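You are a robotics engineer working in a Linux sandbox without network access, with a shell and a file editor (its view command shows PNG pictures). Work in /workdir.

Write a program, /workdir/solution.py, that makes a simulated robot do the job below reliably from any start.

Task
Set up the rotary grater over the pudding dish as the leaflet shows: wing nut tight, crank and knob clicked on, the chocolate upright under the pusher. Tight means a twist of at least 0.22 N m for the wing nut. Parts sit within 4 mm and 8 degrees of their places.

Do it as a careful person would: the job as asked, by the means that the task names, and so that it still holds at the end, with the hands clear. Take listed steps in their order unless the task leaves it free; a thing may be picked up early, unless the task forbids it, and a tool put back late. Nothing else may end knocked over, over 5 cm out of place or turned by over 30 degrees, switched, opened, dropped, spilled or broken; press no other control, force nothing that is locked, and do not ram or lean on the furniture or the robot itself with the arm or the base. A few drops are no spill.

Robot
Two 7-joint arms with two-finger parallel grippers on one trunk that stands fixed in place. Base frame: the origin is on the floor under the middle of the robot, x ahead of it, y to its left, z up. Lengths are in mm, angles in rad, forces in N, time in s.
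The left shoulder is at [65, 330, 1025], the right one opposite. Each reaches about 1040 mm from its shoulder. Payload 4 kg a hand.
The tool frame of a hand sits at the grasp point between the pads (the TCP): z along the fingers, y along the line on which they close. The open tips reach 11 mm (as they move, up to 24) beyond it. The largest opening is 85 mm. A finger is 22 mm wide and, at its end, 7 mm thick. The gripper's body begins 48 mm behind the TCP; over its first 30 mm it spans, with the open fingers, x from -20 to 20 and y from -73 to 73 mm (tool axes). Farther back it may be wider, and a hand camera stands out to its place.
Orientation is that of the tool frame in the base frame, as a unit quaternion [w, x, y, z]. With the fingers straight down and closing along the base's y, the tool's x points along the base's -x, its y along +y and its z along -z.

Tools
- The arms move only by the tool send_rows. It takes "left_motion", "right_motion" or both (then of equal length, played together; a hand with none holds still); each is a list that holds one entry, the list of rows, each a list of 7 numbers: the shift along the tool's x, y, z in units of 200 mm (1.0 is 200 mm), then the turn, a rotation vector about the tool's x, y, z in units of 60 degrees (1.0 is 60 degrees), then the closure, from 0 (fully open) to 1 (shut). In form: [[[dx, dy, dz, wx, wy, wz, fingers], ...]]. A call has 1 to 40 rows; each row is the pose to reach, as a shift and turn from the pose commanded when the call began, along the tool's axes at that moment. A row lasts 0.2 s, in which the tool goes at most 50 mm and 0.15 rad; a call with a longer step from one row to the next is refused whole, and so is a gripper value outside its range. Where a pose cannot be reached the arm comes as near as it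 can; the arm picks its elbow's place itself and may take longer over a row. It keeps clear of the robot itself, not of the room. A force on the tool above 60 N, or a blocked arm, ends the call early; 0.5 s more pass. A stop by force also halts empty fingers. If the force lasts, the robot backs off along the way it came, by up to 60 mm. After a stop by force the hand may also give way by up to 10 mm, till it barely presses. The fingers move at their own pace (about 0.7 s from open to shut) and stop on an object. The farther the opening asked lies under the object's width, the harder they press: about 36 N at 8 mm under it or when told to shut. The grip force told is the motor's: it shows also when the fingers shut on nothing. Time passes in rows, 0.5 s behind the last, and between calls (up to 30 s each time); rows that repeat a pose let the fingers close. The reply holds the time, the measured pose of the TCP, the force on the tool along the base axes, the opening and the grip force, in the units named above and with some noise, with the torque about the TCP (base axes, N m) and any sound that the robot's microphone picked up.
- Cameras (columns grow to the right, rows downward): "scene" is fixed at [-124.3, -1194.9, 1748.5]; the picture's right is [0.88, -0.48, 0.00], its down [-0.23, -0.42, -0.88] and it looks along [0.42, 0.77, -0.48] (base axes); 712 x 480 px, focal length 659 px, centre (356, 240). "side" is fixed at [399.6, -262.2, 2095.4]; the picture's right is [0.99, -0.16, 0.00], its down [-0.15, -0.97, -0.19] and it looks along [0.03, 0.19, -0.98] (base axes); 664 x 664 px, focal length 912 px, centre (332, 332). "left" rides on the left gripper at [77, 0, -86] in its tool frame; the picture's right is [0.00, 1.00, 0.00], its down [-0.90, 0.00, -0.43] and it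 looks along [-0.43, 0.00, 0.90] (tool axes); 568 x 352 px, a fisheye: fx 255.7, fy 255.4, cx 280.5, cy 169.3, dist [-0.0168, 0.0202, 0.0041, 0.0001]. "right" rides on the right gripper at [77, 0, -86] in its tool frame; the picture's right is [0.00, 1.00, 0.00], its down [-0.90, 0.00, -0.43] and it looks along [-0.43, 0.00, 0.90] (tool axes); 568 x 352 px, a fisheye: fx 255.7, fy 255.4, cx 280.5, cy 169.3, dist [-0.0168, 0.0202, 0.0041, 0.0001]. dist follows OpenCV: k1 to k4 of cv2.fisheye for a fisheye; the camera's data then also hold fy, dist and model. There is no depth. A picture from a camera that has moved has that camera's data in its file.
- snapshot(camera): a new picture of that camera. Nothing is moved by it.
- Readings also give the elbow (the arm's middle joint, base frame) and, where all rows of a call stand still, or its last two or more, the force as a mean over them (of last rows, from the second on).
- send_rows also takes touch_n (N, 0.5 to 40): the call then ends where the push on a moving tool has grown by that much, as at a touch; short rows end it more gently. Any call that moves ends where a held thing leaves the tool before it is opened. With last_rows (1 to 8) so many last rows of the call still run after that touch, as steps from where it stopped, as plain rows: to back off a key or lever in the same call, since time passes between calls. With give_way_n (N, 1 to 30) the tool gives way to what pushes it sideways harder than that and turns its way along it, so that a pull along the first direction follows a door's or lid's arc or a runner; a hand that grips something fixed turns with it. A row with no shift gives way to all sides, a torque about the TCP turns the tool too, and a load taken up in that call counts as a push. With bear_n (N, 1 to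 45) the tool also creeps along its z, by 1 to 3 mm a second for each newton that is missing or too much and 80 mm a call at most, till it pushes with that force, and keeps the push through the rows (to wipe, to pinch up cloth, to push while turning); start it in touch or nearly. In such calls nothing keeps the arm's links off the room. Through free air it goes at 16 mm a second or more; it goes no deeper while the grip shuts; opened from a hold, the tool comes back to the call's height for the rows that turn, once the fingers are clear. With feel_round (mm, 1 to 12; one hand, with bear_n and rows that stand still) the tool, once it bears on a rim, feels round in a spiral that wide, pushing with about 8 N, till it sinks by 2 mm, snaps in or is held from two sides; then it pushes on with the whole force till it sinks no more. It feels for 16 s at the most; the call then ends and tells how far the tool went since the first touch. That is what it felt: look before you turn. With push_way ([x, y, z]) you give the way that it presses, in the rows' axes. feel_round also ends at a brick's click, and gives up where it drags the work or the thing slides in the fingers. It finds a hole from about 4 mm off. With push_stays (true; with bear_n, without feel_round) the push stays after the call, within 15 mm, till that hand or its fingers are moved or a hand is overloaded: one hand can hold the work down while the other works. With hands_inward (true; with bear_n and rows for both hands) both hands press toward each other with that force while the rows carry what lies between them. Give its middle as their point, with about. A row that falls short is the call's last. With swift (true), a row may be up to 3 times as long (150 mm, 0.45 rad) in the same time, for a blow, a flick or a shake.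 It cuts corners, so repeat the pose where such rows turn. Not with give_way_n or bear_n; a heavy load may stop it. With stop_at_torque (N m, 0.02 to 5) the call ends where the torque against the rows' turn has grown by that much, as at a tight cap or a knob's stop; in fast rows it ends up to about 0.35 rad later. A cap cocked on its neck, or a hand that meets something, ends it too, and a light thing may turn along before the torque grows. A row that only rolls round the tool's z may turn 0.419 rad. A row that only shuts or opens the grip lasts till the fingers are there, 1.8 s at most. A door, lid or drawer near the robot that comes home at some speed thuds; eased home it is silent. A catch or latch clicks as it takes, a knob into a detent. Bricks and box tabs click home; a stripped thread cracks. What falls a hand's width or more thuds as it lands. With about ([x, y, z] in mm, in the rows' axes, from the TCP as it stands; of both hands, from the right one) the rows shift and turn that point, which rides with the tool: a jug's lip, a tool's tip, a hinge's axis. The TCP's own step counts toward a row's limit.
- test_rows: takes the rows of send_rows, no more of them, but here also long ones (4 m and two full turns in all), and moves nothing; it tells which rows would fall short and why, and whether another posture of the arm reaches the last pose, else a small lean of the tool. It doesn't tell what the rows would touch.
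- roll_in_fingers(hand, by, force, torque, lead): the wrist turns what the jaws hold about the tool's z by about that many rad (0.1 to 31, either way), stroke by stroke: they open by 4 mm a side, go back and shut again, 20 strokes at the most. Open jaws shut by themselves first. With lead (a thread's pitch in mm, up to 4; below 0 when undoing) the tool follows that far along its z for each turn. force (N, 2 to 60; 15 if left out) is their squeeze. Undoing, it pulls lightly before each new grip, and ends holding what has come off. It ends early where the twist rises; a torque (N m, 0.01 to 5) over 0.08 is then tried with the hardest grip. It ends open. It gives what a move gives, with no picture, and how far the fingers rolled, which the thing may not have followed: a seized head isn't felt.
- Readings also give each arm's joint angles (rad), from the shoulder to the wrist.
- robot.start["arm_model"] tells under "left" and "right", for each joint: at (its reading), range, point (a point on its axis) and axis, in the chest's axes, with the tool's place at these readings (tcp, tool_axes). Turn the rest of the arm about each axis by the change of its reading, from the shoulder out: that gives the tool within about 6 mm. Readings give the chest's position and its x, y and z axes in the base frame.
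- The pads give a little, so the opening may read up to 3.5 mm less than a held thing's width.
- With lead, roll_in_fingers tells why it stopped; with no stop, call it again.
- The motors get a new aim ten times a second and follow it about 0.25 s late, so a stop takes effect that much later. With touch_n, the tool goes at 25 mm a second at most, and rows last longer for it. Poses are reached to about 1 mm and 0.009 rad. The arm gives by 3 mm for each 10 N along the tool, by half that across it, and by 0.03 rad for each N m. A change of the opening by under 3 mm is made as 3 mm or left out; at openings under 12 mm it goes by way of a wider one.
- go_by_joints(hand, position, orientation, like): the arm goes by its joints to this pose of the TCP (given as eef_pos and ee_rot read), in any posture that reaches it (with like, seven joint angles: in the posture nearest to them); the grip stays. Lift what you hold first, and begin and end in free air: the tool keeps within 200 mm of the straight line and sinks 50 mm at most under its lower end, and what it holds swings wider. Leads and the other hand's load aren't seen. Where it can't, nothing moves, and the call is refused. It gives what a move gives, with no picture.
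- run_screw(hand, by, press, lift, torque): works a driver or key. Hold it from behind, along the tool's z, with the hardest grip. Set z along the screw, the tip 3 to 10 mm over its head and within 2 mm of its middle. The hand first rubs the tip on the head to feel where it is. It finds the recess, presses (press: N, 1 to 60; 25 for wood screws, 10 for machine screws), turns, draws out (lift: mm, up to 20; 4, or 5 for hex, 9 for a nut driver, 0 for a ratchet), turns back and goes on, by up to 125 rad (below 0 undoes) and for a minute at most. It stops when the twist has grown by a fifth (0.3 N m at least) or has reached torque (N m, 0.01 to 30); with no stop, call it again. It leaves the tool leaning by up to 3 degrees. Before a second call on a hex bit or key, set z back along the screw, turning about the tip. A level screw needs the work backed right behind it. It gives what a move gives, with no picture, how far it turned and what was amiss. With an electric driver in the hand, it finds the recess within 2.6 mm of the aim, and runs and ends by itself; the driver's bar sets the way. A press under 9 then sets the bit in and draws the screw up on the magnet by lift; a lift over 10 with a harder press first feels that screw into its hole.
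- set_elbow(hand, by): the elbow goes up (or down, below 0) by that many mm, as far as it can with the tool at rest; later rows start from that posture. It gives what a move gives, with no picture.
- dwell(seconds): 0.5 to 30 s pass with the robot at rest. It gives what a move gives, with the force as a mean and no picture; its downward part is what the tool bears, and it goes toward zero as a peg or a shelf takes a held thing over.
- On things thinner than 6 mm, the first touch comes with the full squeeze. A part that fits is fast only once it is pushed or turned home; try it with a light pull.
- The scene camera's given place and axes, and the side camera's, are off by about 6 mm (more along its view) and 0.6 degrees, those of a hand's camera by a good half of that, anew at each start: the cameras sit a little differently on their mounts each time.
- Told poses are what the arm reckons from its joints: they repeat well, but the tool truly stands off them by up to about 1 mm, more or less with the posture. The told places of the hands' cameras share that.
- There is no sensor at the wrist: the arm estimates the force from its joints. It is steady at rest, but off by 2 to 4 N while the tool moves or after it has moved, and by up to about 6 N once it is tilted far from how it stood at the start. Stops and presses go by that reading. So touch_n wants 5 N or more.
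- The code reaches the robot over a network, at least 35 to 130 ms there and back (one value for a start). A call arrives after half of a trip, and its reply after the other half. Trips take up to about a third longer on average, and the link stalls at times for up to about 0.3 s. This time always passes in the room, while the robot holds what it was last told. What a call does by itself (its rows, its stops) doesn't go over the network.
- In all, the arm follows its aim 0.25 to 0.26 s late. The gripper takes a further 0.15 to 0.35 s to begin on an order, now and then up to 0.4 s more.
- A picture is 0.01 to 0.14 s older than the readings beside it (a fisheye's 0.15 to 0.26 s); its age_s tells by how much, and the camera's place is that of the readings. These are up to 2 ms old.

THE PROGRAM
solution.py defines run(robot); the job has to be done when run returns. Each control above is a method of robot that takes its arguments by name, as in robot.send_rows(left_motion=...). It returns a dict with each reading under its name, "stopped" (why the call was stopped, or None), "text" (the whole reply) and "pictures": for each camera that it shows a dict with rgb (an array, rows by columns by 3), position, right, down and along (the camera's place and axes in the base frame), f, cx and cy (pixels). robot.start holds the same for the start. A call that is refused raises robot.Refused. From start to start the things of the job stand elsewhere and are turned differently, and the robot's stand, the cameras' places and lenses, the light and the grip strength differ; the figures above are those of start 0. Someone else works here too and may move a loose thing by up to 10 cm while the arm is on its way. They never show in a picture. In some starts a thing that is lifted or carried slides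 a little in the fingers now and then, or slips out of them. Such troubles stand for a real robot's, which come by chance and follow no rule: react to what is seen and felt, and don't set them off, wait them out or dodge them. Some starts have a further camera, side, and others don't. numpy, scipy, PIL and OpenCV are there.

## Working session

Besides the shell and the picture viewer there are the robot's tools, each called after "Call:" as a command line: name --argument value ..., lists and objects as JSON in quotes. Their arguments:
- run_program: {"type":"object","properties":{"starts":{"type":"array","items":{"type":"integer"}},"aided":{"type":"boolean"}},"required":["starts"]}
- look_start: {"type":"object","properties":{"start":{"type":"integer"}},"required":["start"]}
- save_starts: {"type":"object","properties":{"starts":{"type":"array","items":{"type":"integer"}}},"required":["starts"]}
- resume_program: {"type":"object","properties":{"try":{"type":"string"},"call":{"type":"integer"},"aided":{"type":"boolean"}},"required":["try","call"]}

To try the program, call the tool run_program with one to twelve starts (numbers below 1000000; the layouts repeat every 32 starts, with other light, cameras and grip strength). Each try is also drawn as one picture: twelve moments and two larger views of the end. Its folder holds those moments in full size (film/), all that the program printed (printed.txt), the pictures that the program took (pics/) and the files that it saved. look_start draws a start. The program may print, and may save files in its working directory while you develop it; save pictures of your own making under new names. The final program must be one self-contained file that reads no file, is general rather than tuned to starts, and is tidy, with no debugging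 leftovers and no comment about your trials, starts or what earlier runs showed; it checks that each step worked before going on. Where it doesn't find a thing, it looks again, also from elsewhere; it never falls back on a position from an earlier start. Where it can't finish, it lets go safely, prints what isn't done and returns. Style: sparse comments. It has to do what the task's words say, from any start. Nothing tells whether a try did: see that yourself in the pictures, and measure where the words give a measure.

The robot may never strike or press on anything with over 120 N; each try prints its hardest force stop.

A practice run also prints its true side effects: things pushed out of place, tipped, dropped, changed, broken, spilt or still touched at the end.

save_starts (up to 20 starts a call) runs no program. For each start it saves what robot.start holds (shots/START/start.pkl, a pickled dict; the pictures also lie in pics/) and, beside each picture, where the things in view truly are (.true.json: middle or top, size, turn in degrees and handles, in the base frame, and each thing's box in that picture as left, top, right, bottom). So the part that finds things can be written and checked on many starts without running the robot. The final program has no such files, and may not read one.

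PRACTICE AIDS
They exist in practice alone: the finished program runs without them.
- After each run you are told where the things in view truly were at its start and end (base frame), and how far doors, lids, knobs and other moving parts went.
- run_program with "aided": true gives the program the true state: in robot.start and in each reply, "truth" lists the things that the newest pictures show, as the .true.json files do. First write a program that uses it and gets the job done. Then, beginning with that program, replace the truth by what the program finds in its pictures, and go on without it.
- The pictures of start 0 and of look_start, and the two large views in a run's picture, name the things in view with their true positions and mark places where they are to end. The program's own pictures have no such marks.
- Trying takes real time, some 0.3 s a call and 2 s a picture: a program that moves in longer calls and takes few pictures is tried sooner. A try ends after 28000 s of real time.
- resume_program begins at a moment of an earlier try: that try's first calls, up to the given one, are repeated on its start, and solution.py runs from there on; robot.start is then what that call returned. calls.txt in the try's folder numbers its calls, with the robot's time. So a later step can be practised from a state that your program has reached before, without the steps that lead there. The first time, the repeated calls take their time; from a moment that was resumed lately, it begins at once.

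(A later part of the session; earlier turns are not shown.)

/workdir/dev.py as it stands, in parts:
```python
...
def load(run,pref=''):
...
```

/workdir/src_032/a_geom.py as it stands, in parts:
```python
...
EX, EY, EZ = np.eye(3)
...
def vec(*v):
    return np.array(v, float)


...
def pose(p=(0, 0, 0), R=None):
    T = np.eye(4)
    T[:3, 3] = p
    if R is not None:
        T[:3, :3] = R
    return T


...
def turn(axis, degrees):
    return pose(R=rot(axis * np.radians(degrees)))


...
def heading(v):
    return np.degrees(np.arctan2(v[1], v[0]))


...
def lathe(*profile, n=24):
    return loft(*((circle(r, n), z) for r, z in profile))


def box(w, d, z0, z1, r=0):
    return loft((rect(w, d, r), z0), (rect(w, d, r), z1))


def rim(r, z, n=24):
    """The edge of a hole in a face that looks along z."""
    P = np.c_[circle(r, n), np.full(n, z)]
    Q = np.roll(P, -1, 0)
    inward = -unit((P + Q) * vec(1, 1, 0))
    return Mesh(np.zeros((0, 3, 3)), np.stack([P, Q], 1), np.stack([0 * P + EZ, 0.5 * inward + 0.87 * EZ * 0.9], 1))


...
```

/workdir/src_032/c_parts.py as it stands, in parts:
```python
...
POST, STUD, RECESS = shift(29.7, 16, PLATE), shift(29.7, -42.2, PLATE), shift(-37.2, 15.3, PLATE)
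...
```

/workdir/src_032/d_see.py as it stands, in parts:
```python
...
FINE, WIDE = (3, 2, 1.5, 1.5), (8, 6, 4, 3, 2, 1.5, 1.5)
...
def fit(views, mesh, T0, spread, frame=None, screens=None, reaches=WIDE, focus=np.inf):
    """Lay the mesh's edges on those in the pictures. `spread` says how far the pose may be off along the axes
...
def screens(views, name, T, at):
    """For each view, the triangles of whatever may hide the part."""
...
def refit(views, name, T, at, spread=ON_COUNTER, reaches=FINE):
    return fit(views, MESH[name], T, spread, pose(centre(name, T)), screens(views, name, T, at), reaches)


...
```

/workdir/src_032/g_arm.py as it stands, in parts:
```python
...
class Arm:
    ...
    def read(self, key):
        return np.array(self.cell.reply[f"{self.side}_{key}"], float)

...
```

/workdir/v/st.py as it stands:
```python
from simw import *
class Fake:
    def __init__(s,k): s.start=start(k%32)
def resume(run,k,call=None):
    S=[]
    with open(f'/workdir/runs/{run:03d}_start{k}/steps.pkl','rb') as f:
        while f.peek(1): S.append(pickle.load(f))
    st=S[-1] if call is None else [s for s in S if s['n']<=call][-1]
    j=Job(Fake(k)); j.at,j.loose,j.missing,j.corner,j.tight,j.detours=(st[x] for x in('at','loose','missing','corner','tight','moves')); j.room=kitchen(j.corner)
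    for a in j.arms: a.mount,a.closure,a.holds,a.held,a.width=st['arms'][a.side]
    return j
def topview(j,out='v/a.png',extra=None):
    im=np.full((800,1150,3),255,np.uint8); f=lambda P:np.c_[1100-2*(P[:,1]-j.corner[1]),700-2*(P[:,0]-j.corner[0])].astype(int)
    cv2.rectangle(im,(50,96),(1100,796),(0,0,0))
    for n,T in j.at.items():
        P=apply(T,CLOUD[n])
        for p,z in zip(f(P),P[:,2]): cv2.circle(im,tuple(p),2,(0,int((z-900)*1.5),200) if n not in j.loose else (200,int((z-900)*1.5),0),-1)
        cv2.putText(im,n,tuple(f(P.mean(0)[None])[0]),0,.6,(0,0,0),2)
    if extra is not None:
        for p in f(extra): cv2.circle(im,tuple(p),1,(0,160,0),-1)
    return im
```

```bash
cd /workdir; cat > /tmp/a.py <<'E'
exec(open('v/rp.py').read().split("def replay")[0])
for d in sorted(glob.glob('runs/032_start*')):
    k=int(d.split('start')[1]); S=load(f'32:{k}'); j=resume(32,k,45 if k==8 else 60); S0=[]
    with open(d+'/steps.pkl','rb') as f:
        while f.peek(1): S0.append(pickle.load(f))
    st=S0[1]; views=[v for s,v in S[:9]]
    for (s,v) in S[:9]: v.mount=st['arms'][s['cam']][0]
    at=st['at']; B=at['base']; out=[]
    for T in (B,B@turn(EZ,180)):
        m=refit(views,'base',T,at); feat=box(22,22,-1,35).at(POST)+lathe((2.9,-1),(2.9,22.6),(2,24.6),n=12).at(STUD)+rim(24.8,0,32).at(RECESS)
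        f=fit(views,feat,m.pose,vec(.5,.5,.3,.01,.01,.3),None,screens(views,'base',T,at),FINE)
        out.append((round(heading(m.pose[:3,0])),round(m.share,2),round(f.share,2)))
    print(k,out)
E
./py /tmp/a.py
```

```text
0 [(-90, np.float64(0.93), np.float64(0.81)), (90, np.float64(0.76), np.float64(0.06))]
11 [(-89, np.float64(0.88), np.float64(0.77)), (91, np.float64(0.7), np.float64(0.07))]
12 [(-90, np.float64(0.85), np.float64(0.73)), (90, np.float64(0.7), np.float64(0.07))]
13 [(-90, np.float64(0.88), np.float64(0.75)), (90, np.float64(0.73), np.float64(0.08))]
18 [(-90, np.float64(0.84), np.float64(0.67)), (90, np.float64(0.7), np.float64(0.06))]
19 [(-90, np.float64(0.88), np.float64(0.77)), (90, np.float64(0.73), np.float64(0.09))]
2 [(-90, np.float64(0.84), np.float64(0.73)), (90, np.float64(0.69), np.float64(0.07))]
23 [(96, np.float64(0.73), np.float64(0.62)), (-84, np.float64(0.63), np.float64(0.07))]
26 [(-5, np.float64(0.83), np.float64(0.72)), (175, np.float64(0.74), np.float64(0.1))]
6 [(-87, np.float64(0.79), np.float64(0.7)), (93, np.float64(0.66), np.float64(0.07))]
8 [(91, np.float64(0.68), np.float64(0.07)), (-89, np.float64(0.81), np.float64(0.63))]
9 [(-88, np.float64(0.74), np.float64(0.72)), (92, np.float64(0.6), np.float64(0.06))]
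```

```bash
cd /workdir && ls src && wc -l src/* && cat mk.sh && cat src/d_see.py
```

```text
a_geom.py
b_view.py
c_parts.py
d_see.py
e_kin.py
f_room.py
g_arm.py
h_plan.py
i_cell.py
j_watch.py
k_handle.py
l_next.py
m_job.py
   150 src/a_geom.py
   111 src/b_view.py
   162 src/c_parts.py
   250 src/d_see.py
    80 src/e_kin.py
   191 src/f_room.py
    92 src/g_arm.py
   255 src/h_plan.py
   135 src/i_cell.py
   188 src/j_watch.py
   103 src/k_handle.py
   101 src/l_next.py
   340 src/m_job.py
  2158 total
#!/bin/sh
# mk.sh [final | RUNDIR CALL]
cd /workdir
if [ "$1" = final ]; then cat src/[a-z]_*.py > solution.py; exit; fi
cat src/[a-z]_*.py dev_tail.py > solution.py
if [ -n "$1" ]; then echo "RESUME = ('$1', $2)" >> solution.py; fi


# ---------------------------------------------------------------- fitting a part to pictures

ON_COUNTER = vec(15, 15, 0.2, 0.01, 0.01, 15)
FINE, WIDE = (3, 2, 1.5, 1.5), (8, 6, 4, 3, 2, 1.5, 1.5)
Match = namedtuple("Match", "pose share length")


def share(match):
    return match.share


def nudge(d):
    """Pose of a small shift (mm) and turn (degrees)."""
    return pose(d[:3], rot(np.radians(d[3:6])))


def fit(views, mesh, T0, spread, frame=None, screens=None, reaches=WIDE, focus=np.inf):
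    """Lay the mesh's edges on those in the pictures. `spread` says how far the pose may be off along the axes
    of `frame`; edges within `focus` mm of it count most. Gives the pose, the share of the edges that the
    pictures bear out, and the length of the outline in sight."""
    frame = pose(T0[:3, 3]) if frame is None else frame
    local, x = inv(frame) @ T0, np.zeros(6)

    def place(x):
        return frame @ nudge(x) @ local

    for reach in reaches:
        T, seen = place(x), []
        for i, view in enumerate(views):
            idx, s, normal, outline = view.edge_points(mesh, T, screens[i] if screens else ())
            if len(idx):
                P = mesh.edges[idx, 0] * (1 - s) + mesh.edges[idx, 1] * s
                uv = view.project(apply(T, P))
                to_end = np.linalg.norm(view.project(apply(T, mesh.edges[idx])) - uv[:, None], axis=2).min(1)
                offset, strength = view.find_edges(uv, normal, reach, np.clip(to_end, 1, 5))
                seen.append((view, P, normal, uv + offset[:, None] * normal, strength, outline))
        if sum(s[5].sum() for s in seen) < 8:
            return Match(T0, 0, 0)

        def residual(x):
            T = place(x)
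            return np.concatenate([((view.project(apply(T, P)) - goal) * normal).sum(1) for view, P, normal, goal, *_ in seen])

        strength, outline = (np.concatenate([s[k] for s in seen]) for k in (4, 5))
        r = residual(x)
        J = np.stack([(residual(x + 0.01 * e) - r) / 0.01 for e in np.eye(6)], 1)
        far = np.linalg.norm(apply(inv(frame) @ T, np.concatenate([s[1] for s in seen])), axis=1)
        depth = np.concatenate([np.linalg.norm(apply(T, P) - view.T[:3, 3], axis=1) for view, P, *_ in seen])
        worth = np.minimum(depth / 100, 1) ** 3 / (1 + (far / focus) ** 2)
        trust = strength ** 2 / (strength ** 2 + 25) * np.where(outline, 1, 0.5) * worth
        step = np.zeros(6)
        for _ in range(6):
            w = trust / (1 + ((r + J @ step) / (0.45 * reach)) ** 2) ** 2
            step = -np.linalg.solve(J.T @ (J * w[:, None]) + np.diag(2 / spread ** 2), J.T @ (w * r) + 2 * x / spread ** 2)
        x = x + step
    borne_out = (np.abs(r + J @ step) < np.maximum(1, 130 / depth)) & (strength > 2.5)
    weights = np.where(outline, 1, 0.3) * worth
    return Match(place(x), weights @ borne_out / (weights.sum() + 5), outline @ worth)


def camera_mount(pictures):
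    """How a hand's camera truly sits, from pictures of its open fingers; None if they don't show well."""
    views, mesh = [View(pic) for pic in pictures], finger_mesh()
    for view in views:
        view.told = EYE
    best = Match(None, 0, 0)
    for x, y, z in [(0, 0, 0), *product((-3, 3), (0, -3, 3), (0, -6, 6))]:
        best = max(best, fit(views, mesh, shift(x, y, z), vec(5, 5, 5, 0.25, 0.25, 0.25)), key=share)
        if best.share > 0.9:
            break
    return inv(EYE) @ inv(best.pose) @ EYE if best.share > 0.75 else None


def camera_lean(views, at):
    """The mount, turned about the fingertips so that the things too lie where the pictures show them."""
    mesh, tips, turns = scene(at), shift(z=5), [np.zeros(3)]
    for view in views:
        frame = view.told @ inv(EYE) @ tips
        match = fit([view], mesh, np.eye(4), vec(0.3, 0.3, 0.3, 0.6, 0.6, 0.6), frame, [[view.screen]])
        turns += [rotvec(inv(frame) @ match.pose @ frame)] * 2 * int(match.share > 0.5)
    return inv(EYE) @ tips @ pose(R=rot(-np.mean(turns, 0))) @ inv(tips) @ EYE @ views[0].mount


# ---------------------------------------------------------------- finding things

def plane(xs, ys, z):
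    return np.stack([*np.meshgrid(xs, ys, indexing="ij"), np.full((len(xs), len(ys)), z)], -1)


def find_hob(views):
    """The front left corner of the dark hob in the light counter, or None."""
    P = plane(np.arange(100, 1000, 2), np.arange(-900, 500, 2), COUNTER + 2)
    X, Y, _ = plane(np.arange(-100, 101, 2), np.arange(-100, 101, 2), 0).transpose(2, 0, 1)
    hob = (X > 0) & (Y < 0)
    outside, inside = (X > -40) & ~hob & (np.maximum(-X, Y) < 30), hob & (np.minimum(X, -Y) < 30)
    pattern = (outside / outside.sum() - inside / inside.sum()).astype(np.float32)
    score = 0
    for view in views:
        uv = view.project(P)
        bright = np.clip((view.sample(view.channels, uv)[..., 0] - 55) / 25, -1, 1) * view.sees(uv)
        score = score + np.maximum(cv2.filter2D(bright, -1, pattern) - 1, 0) ** 2
    return P.reshape(-1, 3)[score.argmax(), :2] if score.max() > 0.3 else None


@cache
def level_edges(name, k):
    """Points and directions of the level edges that a part in its k-th rest shows from above."""
    mesh, T, edges = MESH[name], rests(name)[k], []
    for S in spins(4):
        C = S @ turn(EX, 22) @ turn(EZ, 20) @ shift(z=1000) @ DOWN
        view = View(dict(rgb=np.full((300, 300, 3), 99), position=C[:3, 3], right=C[:3, 0], down=C[:3, 1], along=C[:3, 2],
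                         f=1000, cx=150, cy=150))
        idx, s, _, _ = view.edge_points(mesh, T, step=1.5)
        a, b = apply(T, mesh.edges[idx, 0]), apply(T, mesh.edges[idx, 1])
        edges.append(np.c_[a + s * (b - a), unit(b - a)])
    edges = np.concatenate(edges)
    edges = np.random.default_rng(0).permutation(edges[np.abs(edges[:, 5]) < 0.4])[:130]
    return edges[:, :3], np.degrees(np.arctan2(edges[:, 4], edges[:, 3]))


class Scan:
    """For each place above the counter and each of eight directions: how well the views agree on a level edge there,
    the known things aside."""

    def __init__(self, views, low, high, known):
        self.xs, self.ys = np.arange(low[0], high[0], 2), np.arange(low[1], high[1], 2)
        points = cloud(known)
        masks = [view.blind(points) for view in views]
        turns = np.exp(-2j * np.pi * np.arange(8) / 8).astype(np.complex64)[:, None, None]
        self.votes = []
        for z in range(0, 153, 4):
            P, total, count = plane(self.xs, self.ys, COUNTER + z).astype(np.float32), 0, 0.7
            for view, mask in zip(views, masks):
                uv = view.project(P)
                seen, flat = view.sees(uv, mask), view.sample(view.channels, uv)
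                slope = cv2.Sobel(flat, -1, 0, 1) + 1j * cv2.Sobel(flat, -1, 1, 0)
                total = total - seen * (slope ** 2).sum(2) / ((np.abs(slope) ** 2).sum(2) + 600)
                count = count + seen
            self.votes.append(np.pad((100 * (turns * total).real / count).astype(np.int8), ((0, 0), (60, 60), (60, 60))))

    def guesses(self, name, k, height):
        """(score, pose) wherever the part might lie in its k-th rest on a top so high."""
        P, directions = level_edges(name, k)
        rest, (n, m), found = rests(name)[k], (len(self.xs), len(self.ys)), []
        period = 360 / (len(SPINS.get(name, "1")) if abs(rest[2, 2]) > 0.99 else 1)
        for yaw in np.arange(0, period, max(2, 170 / RADIUS[name])):
            A = shift(z=height) @ turn(EZ, yaw)
            cells = np.round(apply(A, P) / vec(2, 2, 4)).astype(int) + (60, 60, 0)
            score = np.zeros((n, m), np.int16)
            for (i, j, z), way in zip(cells, np.round((directions + yaw) / 22.5).astype(int) % 8):
                score += self.votes[z][way, i:i + n, j:j + m]
            for _ in range(8):
                i, j = np.unravel_index(score.argmax(), score.shape)
                found.append((score[i, j] / len(P) / 100, shift(self.xs[i], self.ys[j], COUNTER) @ A @ rest))
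                score[max(i - 6, 0):i + 7, max(j - 6, 0):j + 7] = 0
        return found


def centre(name, T):
    return apply(T, CENTRE[name])


def apart(name, A, B):
    """Distance (mm) and turn (degrees) between two poses of a part, its like sides aside."""
    return np.linalg.norm(centre(name, A) - centre(name, B)), min(gap(A @ S, B)[1] for S in ALIKE.get(name, [np.eye(4)]))


def resting(name, T):
    """The pose nearest to T in which the part rests on the counter."""
    down = -T[2, :3]
    options = [rest @ S for rest in rests(name)[name == "drum":] for S in ALIKE[name]]
    rest = min(options, key=lambda A: angle(-A[2, :3], down))
    R = rot(np.radians(angle(-rest[2, :3], down)) * unit(np.cross(T[:3, :3] @ -rest[2, :3], -EZ))) @ T[:3, :3]
    return pose(vec(*centre(name, T)[:2], COUNTER + centre(name, rest)[2]) - R @ CENTRE[name], R)


def right_colour(views, name, T, at):
    samples = [np.zeros((0, 3))]
    for view, hiding in zip(views, screens(views, name, T, at)):
        P = apply(T, CLOUD[name][::3])
        uv = view.project(P)[None]
        seen = view.sees(uv)
        for tris in hiding[1:]:
            seen &= ~hidden(P, tris, view.T[:3, 3])
        r, g, _ = view.sample(view.rgb, uv)[seen].T
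        samples.append(np.c_[(r - g) / (r + g + 1), view.sample(view.channels, uv)[seen][:, :2]])
    samples = np.concatenate(samples)
    if not len(samples):
        return False
    red, light, _ = np.median(samples, 0)
    if name in ("base", "crank", "pusher"):
        return red > 0.2
    return red < 0.27 and (light < 68 if name in ("washer", "knob", "chocolate") else light > 35 or name == "dish")


def overlap(name, T, at):
    """Does the part at T stand where one of the others is?"""
    P = apply(T, CLOUD[name])
    for other, A in at.items():
        if other != name and np.linalg.norm(centre(name, T) - centre(other, A)) < RADIUS[name] + RADIUS[other]:
            if (cKDTree(apply(A, CLOUD[other])).query(P)[0] < 3.5).mean() > 0.45:
                return True
    return False


def screens(views, name, T, at):
    """For each view, the triangles of whatever may hide the part."""
    found = []
    for view in views:
        eye = view.T[:3, 3]
        sight = centre(name, T) - eye
        found.append([view.screen])
        for other, A in at.items():
            d = centre(other, A) - eye
            along = np.clip(d @ sight / (sight @ sight), 0, 1)
            if other != name and np.linalg.norm(d - along * sight) < RADIUS[other] + along * RADIUS[name]:
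                found[-1].append(apply(A, MESH[other].tris))
    return found


def refit(views, name, T, at, spread=ON_COUNTER, reaches=FINE):
    return fit(views, MESH[name], T, spread, pose(centre(name, T)), screens(views, name, T, at), reaches)


def polish(views, name, match, at, spread=ON_COUNTER):
    """The best of several fits that begin round the match."""
    middle = pose(centre(name, match.pose))
    for d in np.diag([2.5, 2.5, 0, 0, 0, 6])[[0, 1, 5]]:
        for sign in (1, -1):
            if match.share < 0.85:
                match = max(match, refit(views, name, middle @ nudge(sign * d) @ inv(middle) @ match.pose, at, spread), key=share)
    return match


def search(scan, views, name, at, ways, ruled_out):
    """The best match for a part among the things `at` their poses, for these ways to lie (rest, height of the top)."""
    guesses = sorted((g for way in ways for g in scan.guesses(name, *way)), key=lambda g: -g[0])
    tried, matches = list(ruled_out), [Match(None, 0, 0)]
    for score, T in guesses:
        if len(matches) > 5 + len(ways) or score < 0.1:
            break
        if any(far < 7 and turned < 25 for far, turned in (apart(name, T, A) for A in tried)):
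            continue
        tried.append(T)
        if right_colour(views, name, T, at) and not overlap(name, T, at):
            match = refit(views, name, T, at)
            matches += [match] * int(match.length > 1.5 * RADIUS[name])
    return polish(views, name, max(matches, key=share), at) if len(matches) > 1 else matches[0]
```

```bash
cd /workdir && cat src/a_geom.py src/b_view.py src/c_parts.py
```

```text
from collections import Counter, defaultdict, namedtuple
from contextlib import suppress
from functools import cache, cached_property
from itertools import islice, product

import numpy as np
import cv2
from scipy import ndimage
from scipy.spatial import ConvexHull, cKDTree
from scipy.spatial.distance import cdist
from scipy.spatial.transform import Rotation

EX, EY, EZ = np.eye(3)


# ---------------------------------------------------------------- poses

def vec(*v):
    return np.array(v, float)


def unit(v):
    return v / (np.linalg.norm(v, axis=-1, keepdims=True) + 1e-12)


def rot(v):
    return cv2.Rodrigues(np.asarray(v, float))[0]


def rotvec(R):
    return Rotation.from_matrix(R[:3, :3]).as_rotvec()


def pose(p=(0, 0, 0), R=None):
    T = np.eye(4)
    T[:3, 3] = p
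    if R is not None:
        T[:3, :3] = R
    return T


def shift(x=0, y=0, z=0):
    return pose((x, y, z))


def turn(axis, degrees):
    return pose(R=rot(axis * np.radians(degrees)))


def inv(T):
    return pose(-T[:3, :3].T @ T[:3, 3], T[:3, :3].T)


def apply(T, P):
    return np.asarray(P, float) @ T[:3, :3].T + T[:3, 3]


def moved(T, d):
    return pose(T[:3, 3] + d, T[:3, :3])


def heading(v):
    return np.degrees(np.arctan2(v[1], v[0]))


def angle(a, b):
    return np.degrees(np.arccos(np.clip(unit(a) @ unit(b), -1, 1)))


def wrap(degrees, period=360):
    return (degrees + period / 2) % period - period / 2


def gap(A, B):
    """Distance (mm) and turn (degrees) between two poses."""
    return np.linalg.norm(A[:3, 3] - B[:3, 3]), np.degrees(np.linalg.norm(rotvec(inv(A) @ B)))


# ---------------------------------------------------------------- meshes

class Mesh:
    """Triangles, and the edges that a picture may show, each with the normals of its two faces."""

    def __init__(self, tris, edges, normals):
        self.tris, self.edges, self.normals = tris, edges, normals

    def __add__(self, other):
        return Mesh(*(np.concatenate([getattr(self, k), getattr(other, k)]) for k in ("tris", "edges", "normals")))

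    def at(self, T):
        return Mesh(apply(T, self.tris), apply(T, self.edges), self.normals @ T[:3, :3].T)


def circle(r, n=24):
    a = np.arange(n) * 2 * np.pi / n
    return r * np.c_[np.cos(a), np.sin(a)]


def rect(w, d, r=0):
    corners = np.array([[1, 1], [-1, 1], [-1, -1], [1, -1]]) * vec(w / 2 - r, d / 2 - r)
    if not r:
        return corners
    arcs = circle(r, 20)
    return np.array([c + arcs[(5 * i + k) % 20] for i, c in enumerate(corners) for k in range(6)])


def loft(*levels):
    """Solid through (outline, z) levels that run up its outside and down its inside."""
    rings = [np.c_[o, np.full(len(o), z)] for o, z in levels]
    V = np.array([0 * rings[0] + rings[0].mean(0), *rings, 0 * rings[-1] + rings[-1].mean(0)])
    a, b = V[:-1], V[1:]
    a2, b2 = np.roll(a, -1, 1), np.roll(b, -1, 1)
    N = unit(np.cross(b2 - a, b - a2))
    tris = np.concatenate([np.stack([a, a2, b2], 2)[1:].reshape(-1, 3, 3),
                           np.stack([a, b2, b], 2)[:-1].reshape(-1, 3, 3)])
    edges = np.concatenate([np.stack([b[:-1], b2[:-1]], 2), np.stack([a, b], 2)[1:-1]]).reshape(-1, 2, 3)
    normals = np.concatenate([np.stack([N[:-1], N[1:]], 2), np.stack([np.roll(N, 1, 1), N], 2)[1:-1]]).reshape(-1, 2, 3)
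    real = (normals[:, 0] * normals[:, 1]).sum(1) < 0.9999
    return Mesh(tris, edges[real], normals[real])


def lathe(*profile, n=24):
    return loft(*((circle(r, n), z) for r, z in profile))


def box(w, d, z0, z1, r=0):
    return loft((rect(w, d, r), z0), (rect(w, d, r), z1))


def rim(r, z, n=24):
    """The edge of a hole in a face that looks along z."""
    P = np.c_[circle(r, n), np.full(n, z)]
    Q = np.roll(P, -1, 0)
    inward = -unit((P + Q) * vec(1, 1, 0))
    return Mesh(np.zeros((0, 3, 3)), np.stack([P, Q], 1), np.stack([0 * P + EZ, 0.5 * inward + 0.87 * EZ * 0.9], 1))


def hidden(P, tris, eye, slack=0.7):
    """Which points lie behind the triangles, seen from the eye."""
    t = tris - eye
    n = np.cross(t[:, 1] - t[:, 0], t[:, 2] - t[:, 0])
    h = (n * t[:, 0]).sum(1)
    t, n, h = t[h < -1e-6], n[h < -1e-6], h[h < -1e-6]
    D = (P - eye).astype(np.float32)
    far = np.linalg.norm(D, axis=1, keepdims=True)
    D = D / far
    inside = np.ones((len(P), len(t)), bool)
    for k in range(3):
        inside &= D @ unit(np.cross(t[:, k], t[:, (k + 1) % 3])).T.astype(np.float32) < 0
    return (inside & ((D * (far - slack)) @ n.T.astype(np.float32) < h)).any(1)


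# ---------------------------------------------------------------- pictures

class View:
    """A picture with its camera; `mount` corrects the told camera pose, `screen` is the hand before it."""

    def __init__(self, pic, mount=None, screen=None):
        self.pic, self.screen = pic, screen
        R = np.c_[pic["right"], pic["down"], pic["along"]]
        self.told = pose(pic["position"], Rotation.from_matrix(R).as_matrix())
        self.mount = np.eye(4) if mount is None else mount
        self.rgb = pic["rgb"].astype(np.float32)
        r, g, b = self.rgb.transpose(2, 0, 1)
        light = cv2.GaussianBlur((r + g + b) / 3, (0, 0), 0.6)
        tint = [cv2.GaussianBlur(c, (0, 0), 0.8) for c in (1.2 * (r - g), 2.0 * (g - b))]
        self.channels = np.dstack([light, *tint]) * (100 / np.percentile(light[light > 8], 75))

    @property
    def T(self):
        return self.told @ self.mount

    def pixels(self, C):
        """Picture coordinates of points in the camera's frame."""
        p = self.pic
        x, y, z = np.moveaxis(C, -1, 0)
        if p.get("model") == "fisheye":
            r = np.hypot(x, y) + 1e-9
            t = np.arctan2(r, z)
            k, t2 = p["dist"], t * t
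            scale = t * (1 + t2 * (k[0] + t2 * (k[1] + t2 * (k[2] + t2 * k[3])))) / r
        else:
            scale = 1 / np.maximum(z, 1e-3)
        return np.stack([p["cx"] + p["f"] * x * scale, p["cy"] + p.get("fy", p["f"]) * y * scale], -1)

    def project(self, P):
        return self.pixels(apply(inv(self.T), P))

    def shows(self, uv, margin=4):
        h, w = self.rgb.shape[:2]
        u, v = uv[..., 0], uv[..., 1]
        ok = (u > margin) & (u < w - 1 - margin) & (v > margin) & (v < h - 1 - margin)
        if self.pic.get("model") == "fisheye":
            ok &= np.hypot(u - self.pic["cx"], v - self.pic["cy"]) < 0.47 * w - margin
        return ok

    @cached_property
    def behind_hand(self):
        mask = np.zeros(self.rgb.shape[:2], np.uint8)
        for corners in self.project(self.screen):
            cv2.fillConvexPoly(mask, corners.round().astype(np.int32), 1)
        return cv2.dilate(mask, np.ones((9, 9), np.uint8))

    def blind(self, points):
        """The pixels that show the hand, or the things that these points cover."""
        mask, uv = np.zeros_like(self.behind_hand), self.project(points)
        u, v = uv[self.shows(uv, 0)].round().astype(int).T
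        mask[v, u] = 1
        return self.behind_hand | cv2.erode(cv2.dilate(mask, np.ones((13, 13), np.uint8)), np.ones((9, 9), np.uint8))

    def sees(self, uv, blind=None):
        """Which places of the picture show what lies beyond the hand."""
        return self.shows(uv) & (self.sample(self.behind_hand if blind is None else blind, uv) == 0)

    def sample(self, image, uv):
        uv = uv.astype(np.float32)
        return cv2.remap(image, uv[..., 0], uv[..., 1], cv2.INTER_LINEAR, borderMode=cv2.BORDER_REPLICATE)

    def edge_points(self, mesh, T, screens=(), step=2.5):
        """Visible edge points of the mesh at T: edge index, place along it, picture normal, is it an outline."""
        M = inv(self.T) @ T
        eye = inv(M)[:3, 3]
        sight = unit(eye - mesh.edges.mean(1))
        facing = (mesh.normals * sight[:, None]).sum(2)
        outline = (facing[:, 0] > 0) != (facing[:, 1] > 0)
        crease = (facing.min(1) > 0) & ((mesh.normals[:, 0] * mesh.normals[:, 1]).sum(1) < 0.8)
        idx = np.flatnonzero(outline | crease)
        ends = self.pixels(apply(M, mesh.edges[idx]))
        total = np.r_[0, np.cumsum(np.minimum(np.linalg.norm(ends[:, 1] - ends[:, 0], axis=1), 600))]
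        at = np.arange(step / 2, total[-1], step)
        k = np.searchsorted(total, at) - 1
        idx, s = idx[k], ((at - total[k]) / np.diff(total)[k])[:, None]
        a, b = mesh.edges[idx, 0], mesh.edges[idx, 1]
        P = a + s * (b - a)
        uv = self.pixels(apply(M, P))
        way = unit(self.pixels(apply(M, P + 0.2 * unit(b - a))) - uv)
        normal = np.c_[way[:, 1], -way[:, 0]]
        out = unit(mesh.normals[idx].sum(1))
        normal *= np.sign(((self.pixels(apply(M, P + 0.2 * out)) - uv) * normal).sum(1) + 1e-12)[:, None]
        keep = self.shows(uv)
        if keep.any():
            keep &= ~hidden(P + 0.15 * out, mesh.tris, eye)
        for tris in screens:
            if keep.any():
                keep &= ~hidden(apply(T, P), tris, self.T[:3, 3])
        return idx[keep], s[keep], normal[keep], outline[idx[keep]]

    def find_edges(self, uv, normal, reach, span):
        """Offset along each normal of the likeliest edge, looking `span` pixels to both sides, and its strength."""
        steps = np.arange(-reach - 1, reach + 1.01, 0.5)
        line = uv[:, None] + steps[None, :, None] * normal[:, None]
        side = (np.c_[-normal[:, 1], normal[:, 0]] * span[:, None])[:, None]
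        profile = sum(self.sample(self.channels, line + k * side) for k in np.linspace(-1, 1, 5)) / 5
        slope = np.linalg.norm(profile[:, 2:] - profile[:, :-2], axis=2)
        mid = slope[:, 1:-1]
        peak = (mid >= slope[:, :-2]) & (mid >= slope[:, 2:])
        best = (peak * mid / (mid + 8) * np.exp(-0.5 * (steps[2:-2] / (0.7 * reach)) ** 2)).argmax(1)
        i = np.arange(len(uv))
        a, b, c = slope[i, best], slope[i, best + 1], slope[i, best + 2]
        fine = np.clip(0.5 * (a - c) / np.minimum(a - 2 * b + c, -1e-6), -0.5, 0.5)
        return steps[2:-2][best] + 0.5 * fine, b * peak[i, best]


# ---------------------------------------------------------------- the parts (mm; each goes into its place along its -z)

COUNTER = 900
PLATE = 18
PIN = 52.2
POST, STUD, RECESS = shift(29.7, 16, PLATE), shift(29.7, -42.2, PLATE), shift(-37.2, 15.3, PLATE)
AXLE = shift(z=89.5) @ turn(EY, 90)
DOWN = turn(EY, 180)


def base_mesh():
    stud = lathe((2.9, -1), (2.9, 22.6), (2, 24.6), n=12)
    return (box(180, 124, 1.8, PLATE, 14) + box(22, 22, -1, 35).at(POST) + stud.at(STUD) + rim(24.8, 0, 32).at(RECESS))


def housing_mesh():
    barrel = lathe((25.4, 27), (25.4, -28.1), (28.2, -28.1), (28.2, 33.1), (6.1, 33.1), (6.1, 27), n=32).at(AXLE)
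    outer, inner = rect(40.4, 35.2), rect(33.7, 29)
    neck = loft((outer, 108), (outer, 129.7), (inner, 129.7), (inner, 113))
    tab = box(27.3, 60.3, 0, 6.5).at(shift(y=-41.8)) + rim(3.7, 6.5, 12).at(shift(y=-58.2))
    return box(32.4, 32.2, 0, 63.5) + barrel + neck + tab


def nut_mesh():
    outline = np.array([[7.4, 4], [15, 6], [17, 8], [17, 16.7], [15, 18.7], [11, 18.7], [9, 16.7], [7.4, 11.3]])
    wing = loft((outline, -1.7), (outline, 1.7)).at(turn(EX, 90))
    return lathe((3.1, 0), (8, 0), (8, 11.3), (3.1, 11.3), (3.1, 0), n=16) + wing + wing.at(turn(EZ, 180))


def crank_mesh():
    hub = lathe((12.4, 0), (12.4, 17.3), (11, 19.8))
    return hub + box(60, 15.7, 0, 6.9, 6).at(shift(30)) + lathe((4, 6), (4, 30), n=12).at(shift(PIN))


def hopper_mesh():
    outer, skirt, inner = rect(47.1, 42.1), rect(42.8, 37.8), rect(33.7, 28.5)
    return loft((inner, 10), (skirt, 10), (skirt, 0), (outer, 0), (outer, 40.3), (inner, 40.3), (inner, 10))


MESH = {
    "base": base_mesh(),
    "housing": housing_mesh(),
    "washer": lathe((3.45, 0), (10.8, 0), (10.8, 7.8), (3.45, 7.8), (3.45, 0)),
    "nut": nut_mesh(),
    "dish": lathe((23.2, 0), (24.3, 9.9), (28.55, 21.7), (28.65, 36.6), (26.7, 36.6), (26.7, 30.4), n=32),
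    "drum": lathe((4.55, 0), (4.55, 22.8), (20, 22.8), (22.7, 25.6), (22.7, 78.3), (26.2, 78.3), (26.2, 96), (18.7, 96), (18.7, 50), n=32),
    "rest": box(48, 48, 0, 13),
    "crank": crank_mesh(),
    "knob": lathe((4.6, 12), (4.6, 0), (10.5, 0), (10.5, 22.5), (12.25, 29.4), (10.75, 34.7)),
    "hopper": hopper_mesh(),
    "chocolate": box(22.4, 22.4, 0, 30),
    "pusher": box(31.1, 26.2, 0, 36) + lathe((7, 35), (7, 42.6), (12.6, 42.6), (12.7, 53), (9.2, 56)),
}


def surface_points(mesh, spacing=4):
    points = []
    for a, b, c in mesh.tris:
        n = int(max(np.linalg.norm(b - a), np.linalg.norm(c - a)) / spacing * 1.5) + 1
        i, j = np.triu_indices(n + 1)
        points.append(a + np.outer(i, b - a) / n + np.outer(n - j, c - a) / n)
    points = np.concatenate(points)
    return points[np.unique(np.round(points / spacing), axis=0, return_index=True)[1]]


CLOUD = {name: surface_points(mesh) for name, mesh in MESH.items()}
CENTRE = {name: P.mean(0) * ((1, 1, 1) if name in ("housing", "crank") else EZ) for name, P in CLOUD.items()}
CENTRE["washer"], CENTRE["chocolate"] = 3.9 * EZ, 15 * EZ
RADIUS = {name: np.linalg.norm(P - CENTRE[name], axis=1).max() for name, P in CLOUD.items()}


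def spins(n):
    return [turn(EZ, 360 * k / n) for k in range(n)]


SPINS = {name: spins(n) for name, n in dict(housing=1, washer=24, nut=2, dish=24, drum=24, crank=1, knob=24,
                                            hopper=2, chocolate=4, pusher=2).items()}
ALIKE = SPINS | {name: SPINS[name] + [T @ shift(z=height) @ DOWN for T in SPINS[name]]
                 for name, height in (("washer", 7.8), ("chocolate", 30))}


@cache
def rests(name):
    """The poses in which a part can lie on a flat top, with its centre above the origin; the usual one first."""
    faces = ConvexHull(MESH[name].tris.reshape(-1, 3)).equations
    heights = -(faces[:, :3] @ CENTRE[name] + faces[:, 3])
    feet = CENTRE[name] + heights[:, None] * faces[:, :3]
    stable = (feet @ faces[:, :3].T + faces[:, 3]).max(1) < 0.1
    found = [(EX, 29)] if name == "drum" else [(-EZ, CENTRE[name][2])]
    for down, height in zip(faces[stable, :3], heights[stable]) if name in ALIKE else ():
        if all(angle(down, S[:3, :3] @ d) > 14 or abs(height - h) > 2.5 for d, h in found for S in ALIKE[name]):
            found.append((down, height))
    return [shift(z=h) @ pose(R=Rotation.align_vectors([-EZ], [d])[0].as_matrix()) @ pose(-CENTRE[name]) for d, h in found]


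def cloud(at):
    return np.concatenate([np.zeros((1, 3))] + [apply(T, CLOUD[name]) for name, T in at.items()])


def scene(at):
    meshes = [MESH[name].at(T) for name, T in at.items()]
    return sum(meshes[1:], meshes[0])


# ---------------------------------------------------------------- the hand (tool frame)

EYE = shift(76.7, 0, -86) @ turn(EY, -25.5) @ turn(EZ, 90)


def tip_reach(opening):
    return 11 + 0.945 * (np.sqrt(57.1 ** 2 - (opening / 2 - 4.9) ** 2) - 43)


@cache
def hand_boxes(opening):
    """(low corner, high corner) of the boxes that enclose the hand, the fingers first."""
    tip, y = tip_reach(opening), opening / 2
    knuckle, knee = 62 + 0.15 * opening, 62 + 0.3 * opening
    side = [((-11, y, tip - 38), (11, y + 7.5, tip)),
            ((-16, y, tip - 52), (16, y + 31, tip - 38)),
            ((-20, y / 2, -50), (20, (y + 31 + knuckle) / 2, tip - 52)),
            ((-20, 0, -knee - 8), (20, knuckle, -50))]
    mirrored = [((a[0], -b[1], a[2]), (b[0], -a[1], b[2])) for a, b in side]
    body = [((-20, -40, -100), (20, 40, -48)), ((-39, -25, -310), (39, 25, -100)), ((-25, -39, -310), (25, 39, -100)),
            ((-56, -17, -123), (-30, 17, -81)), ((60, -17, -118), (101, 17, -79)), ((38, -46, -163), (83, 46, -139))]
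    return np.array([b for pair in zip(side, mirrored) for b in pair] + body, float)


def hand_screen(opening):
    """Triangles of what the hand hides from its own camera."""
    boxes = hand_boxes(opening)[:9] + np.array([[-1.2], [1.2]])
    return np.concatenate([box(*(b - a)[:2], a[2], b[2]).at(shift(*(a + b)[:2] / 2)).tris for a, b in boxes])


def finger_mesh():
    """The edges of the fully open fingers that the hand's camera shows best."""
    a, b, c, d = vec(11, 49.04, 7.06), vec(11, 44.16, 6.5), vec(11, 41.11, 6.88), vec(-11, 42.82, 10.46)
    e, f, g = vec(-11, 42.75, -29), vec(11, 44.11, -27.09), vec(11, 49.77, -27.17)
    spans = [(a, c, 0.12, 0.88)] * 4 + [(c, d, 0.12, 0.85), (f, g, 0.1, 0.9)] * 2 + [(d, e, 0.1, 0.6), (b, f, 0.05, 0.9), (a, g, 0.03, 0.25)]
    edges = np.array([[p + s0 * (q - p), p + s1 * (q - p)] for p, q, s0, s1 in spans])
    edges = np.r_[edges, edges * vec(1, -1, 1)]
    return Mesh(np.zeros((0, 3, 3)), edges, np.tile([EX, -EX], (len(edges), 1, 1)))


def hand_clearance(T, opening, points):
    """Distance of the nearest point from the hand at T; the fingers may come 3 mm nearer than the rest."""
    P = apply(inv(T), points)
    P = P[(np.abs(P[:, 0] - 22) < 95) & (np.abs(P[:, 1]) < 100) & (P[:, 2] < 40)].astype(np.float32)
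    if not len(P):
        return 15
    boxes = hand_boxes(opening).astype(np.float32)
    out = np.maximum(boxes[:, :1] - P, P - boxes[:, 1:])
    free = np.sqrt((np.maximum(out, 0) ** 2).sum(2).min(1))
    return min(15, np.where(free > 0, free + 3 * (np.arange(len(free)) < 2), -5).min())


@cache
def hand_corners(opening):
    boxes = hand_boxes(opening)
    return np.stack([boxes[:, k, range(3)] for k in np.ndindex(2, 2, 2)], 1)
```

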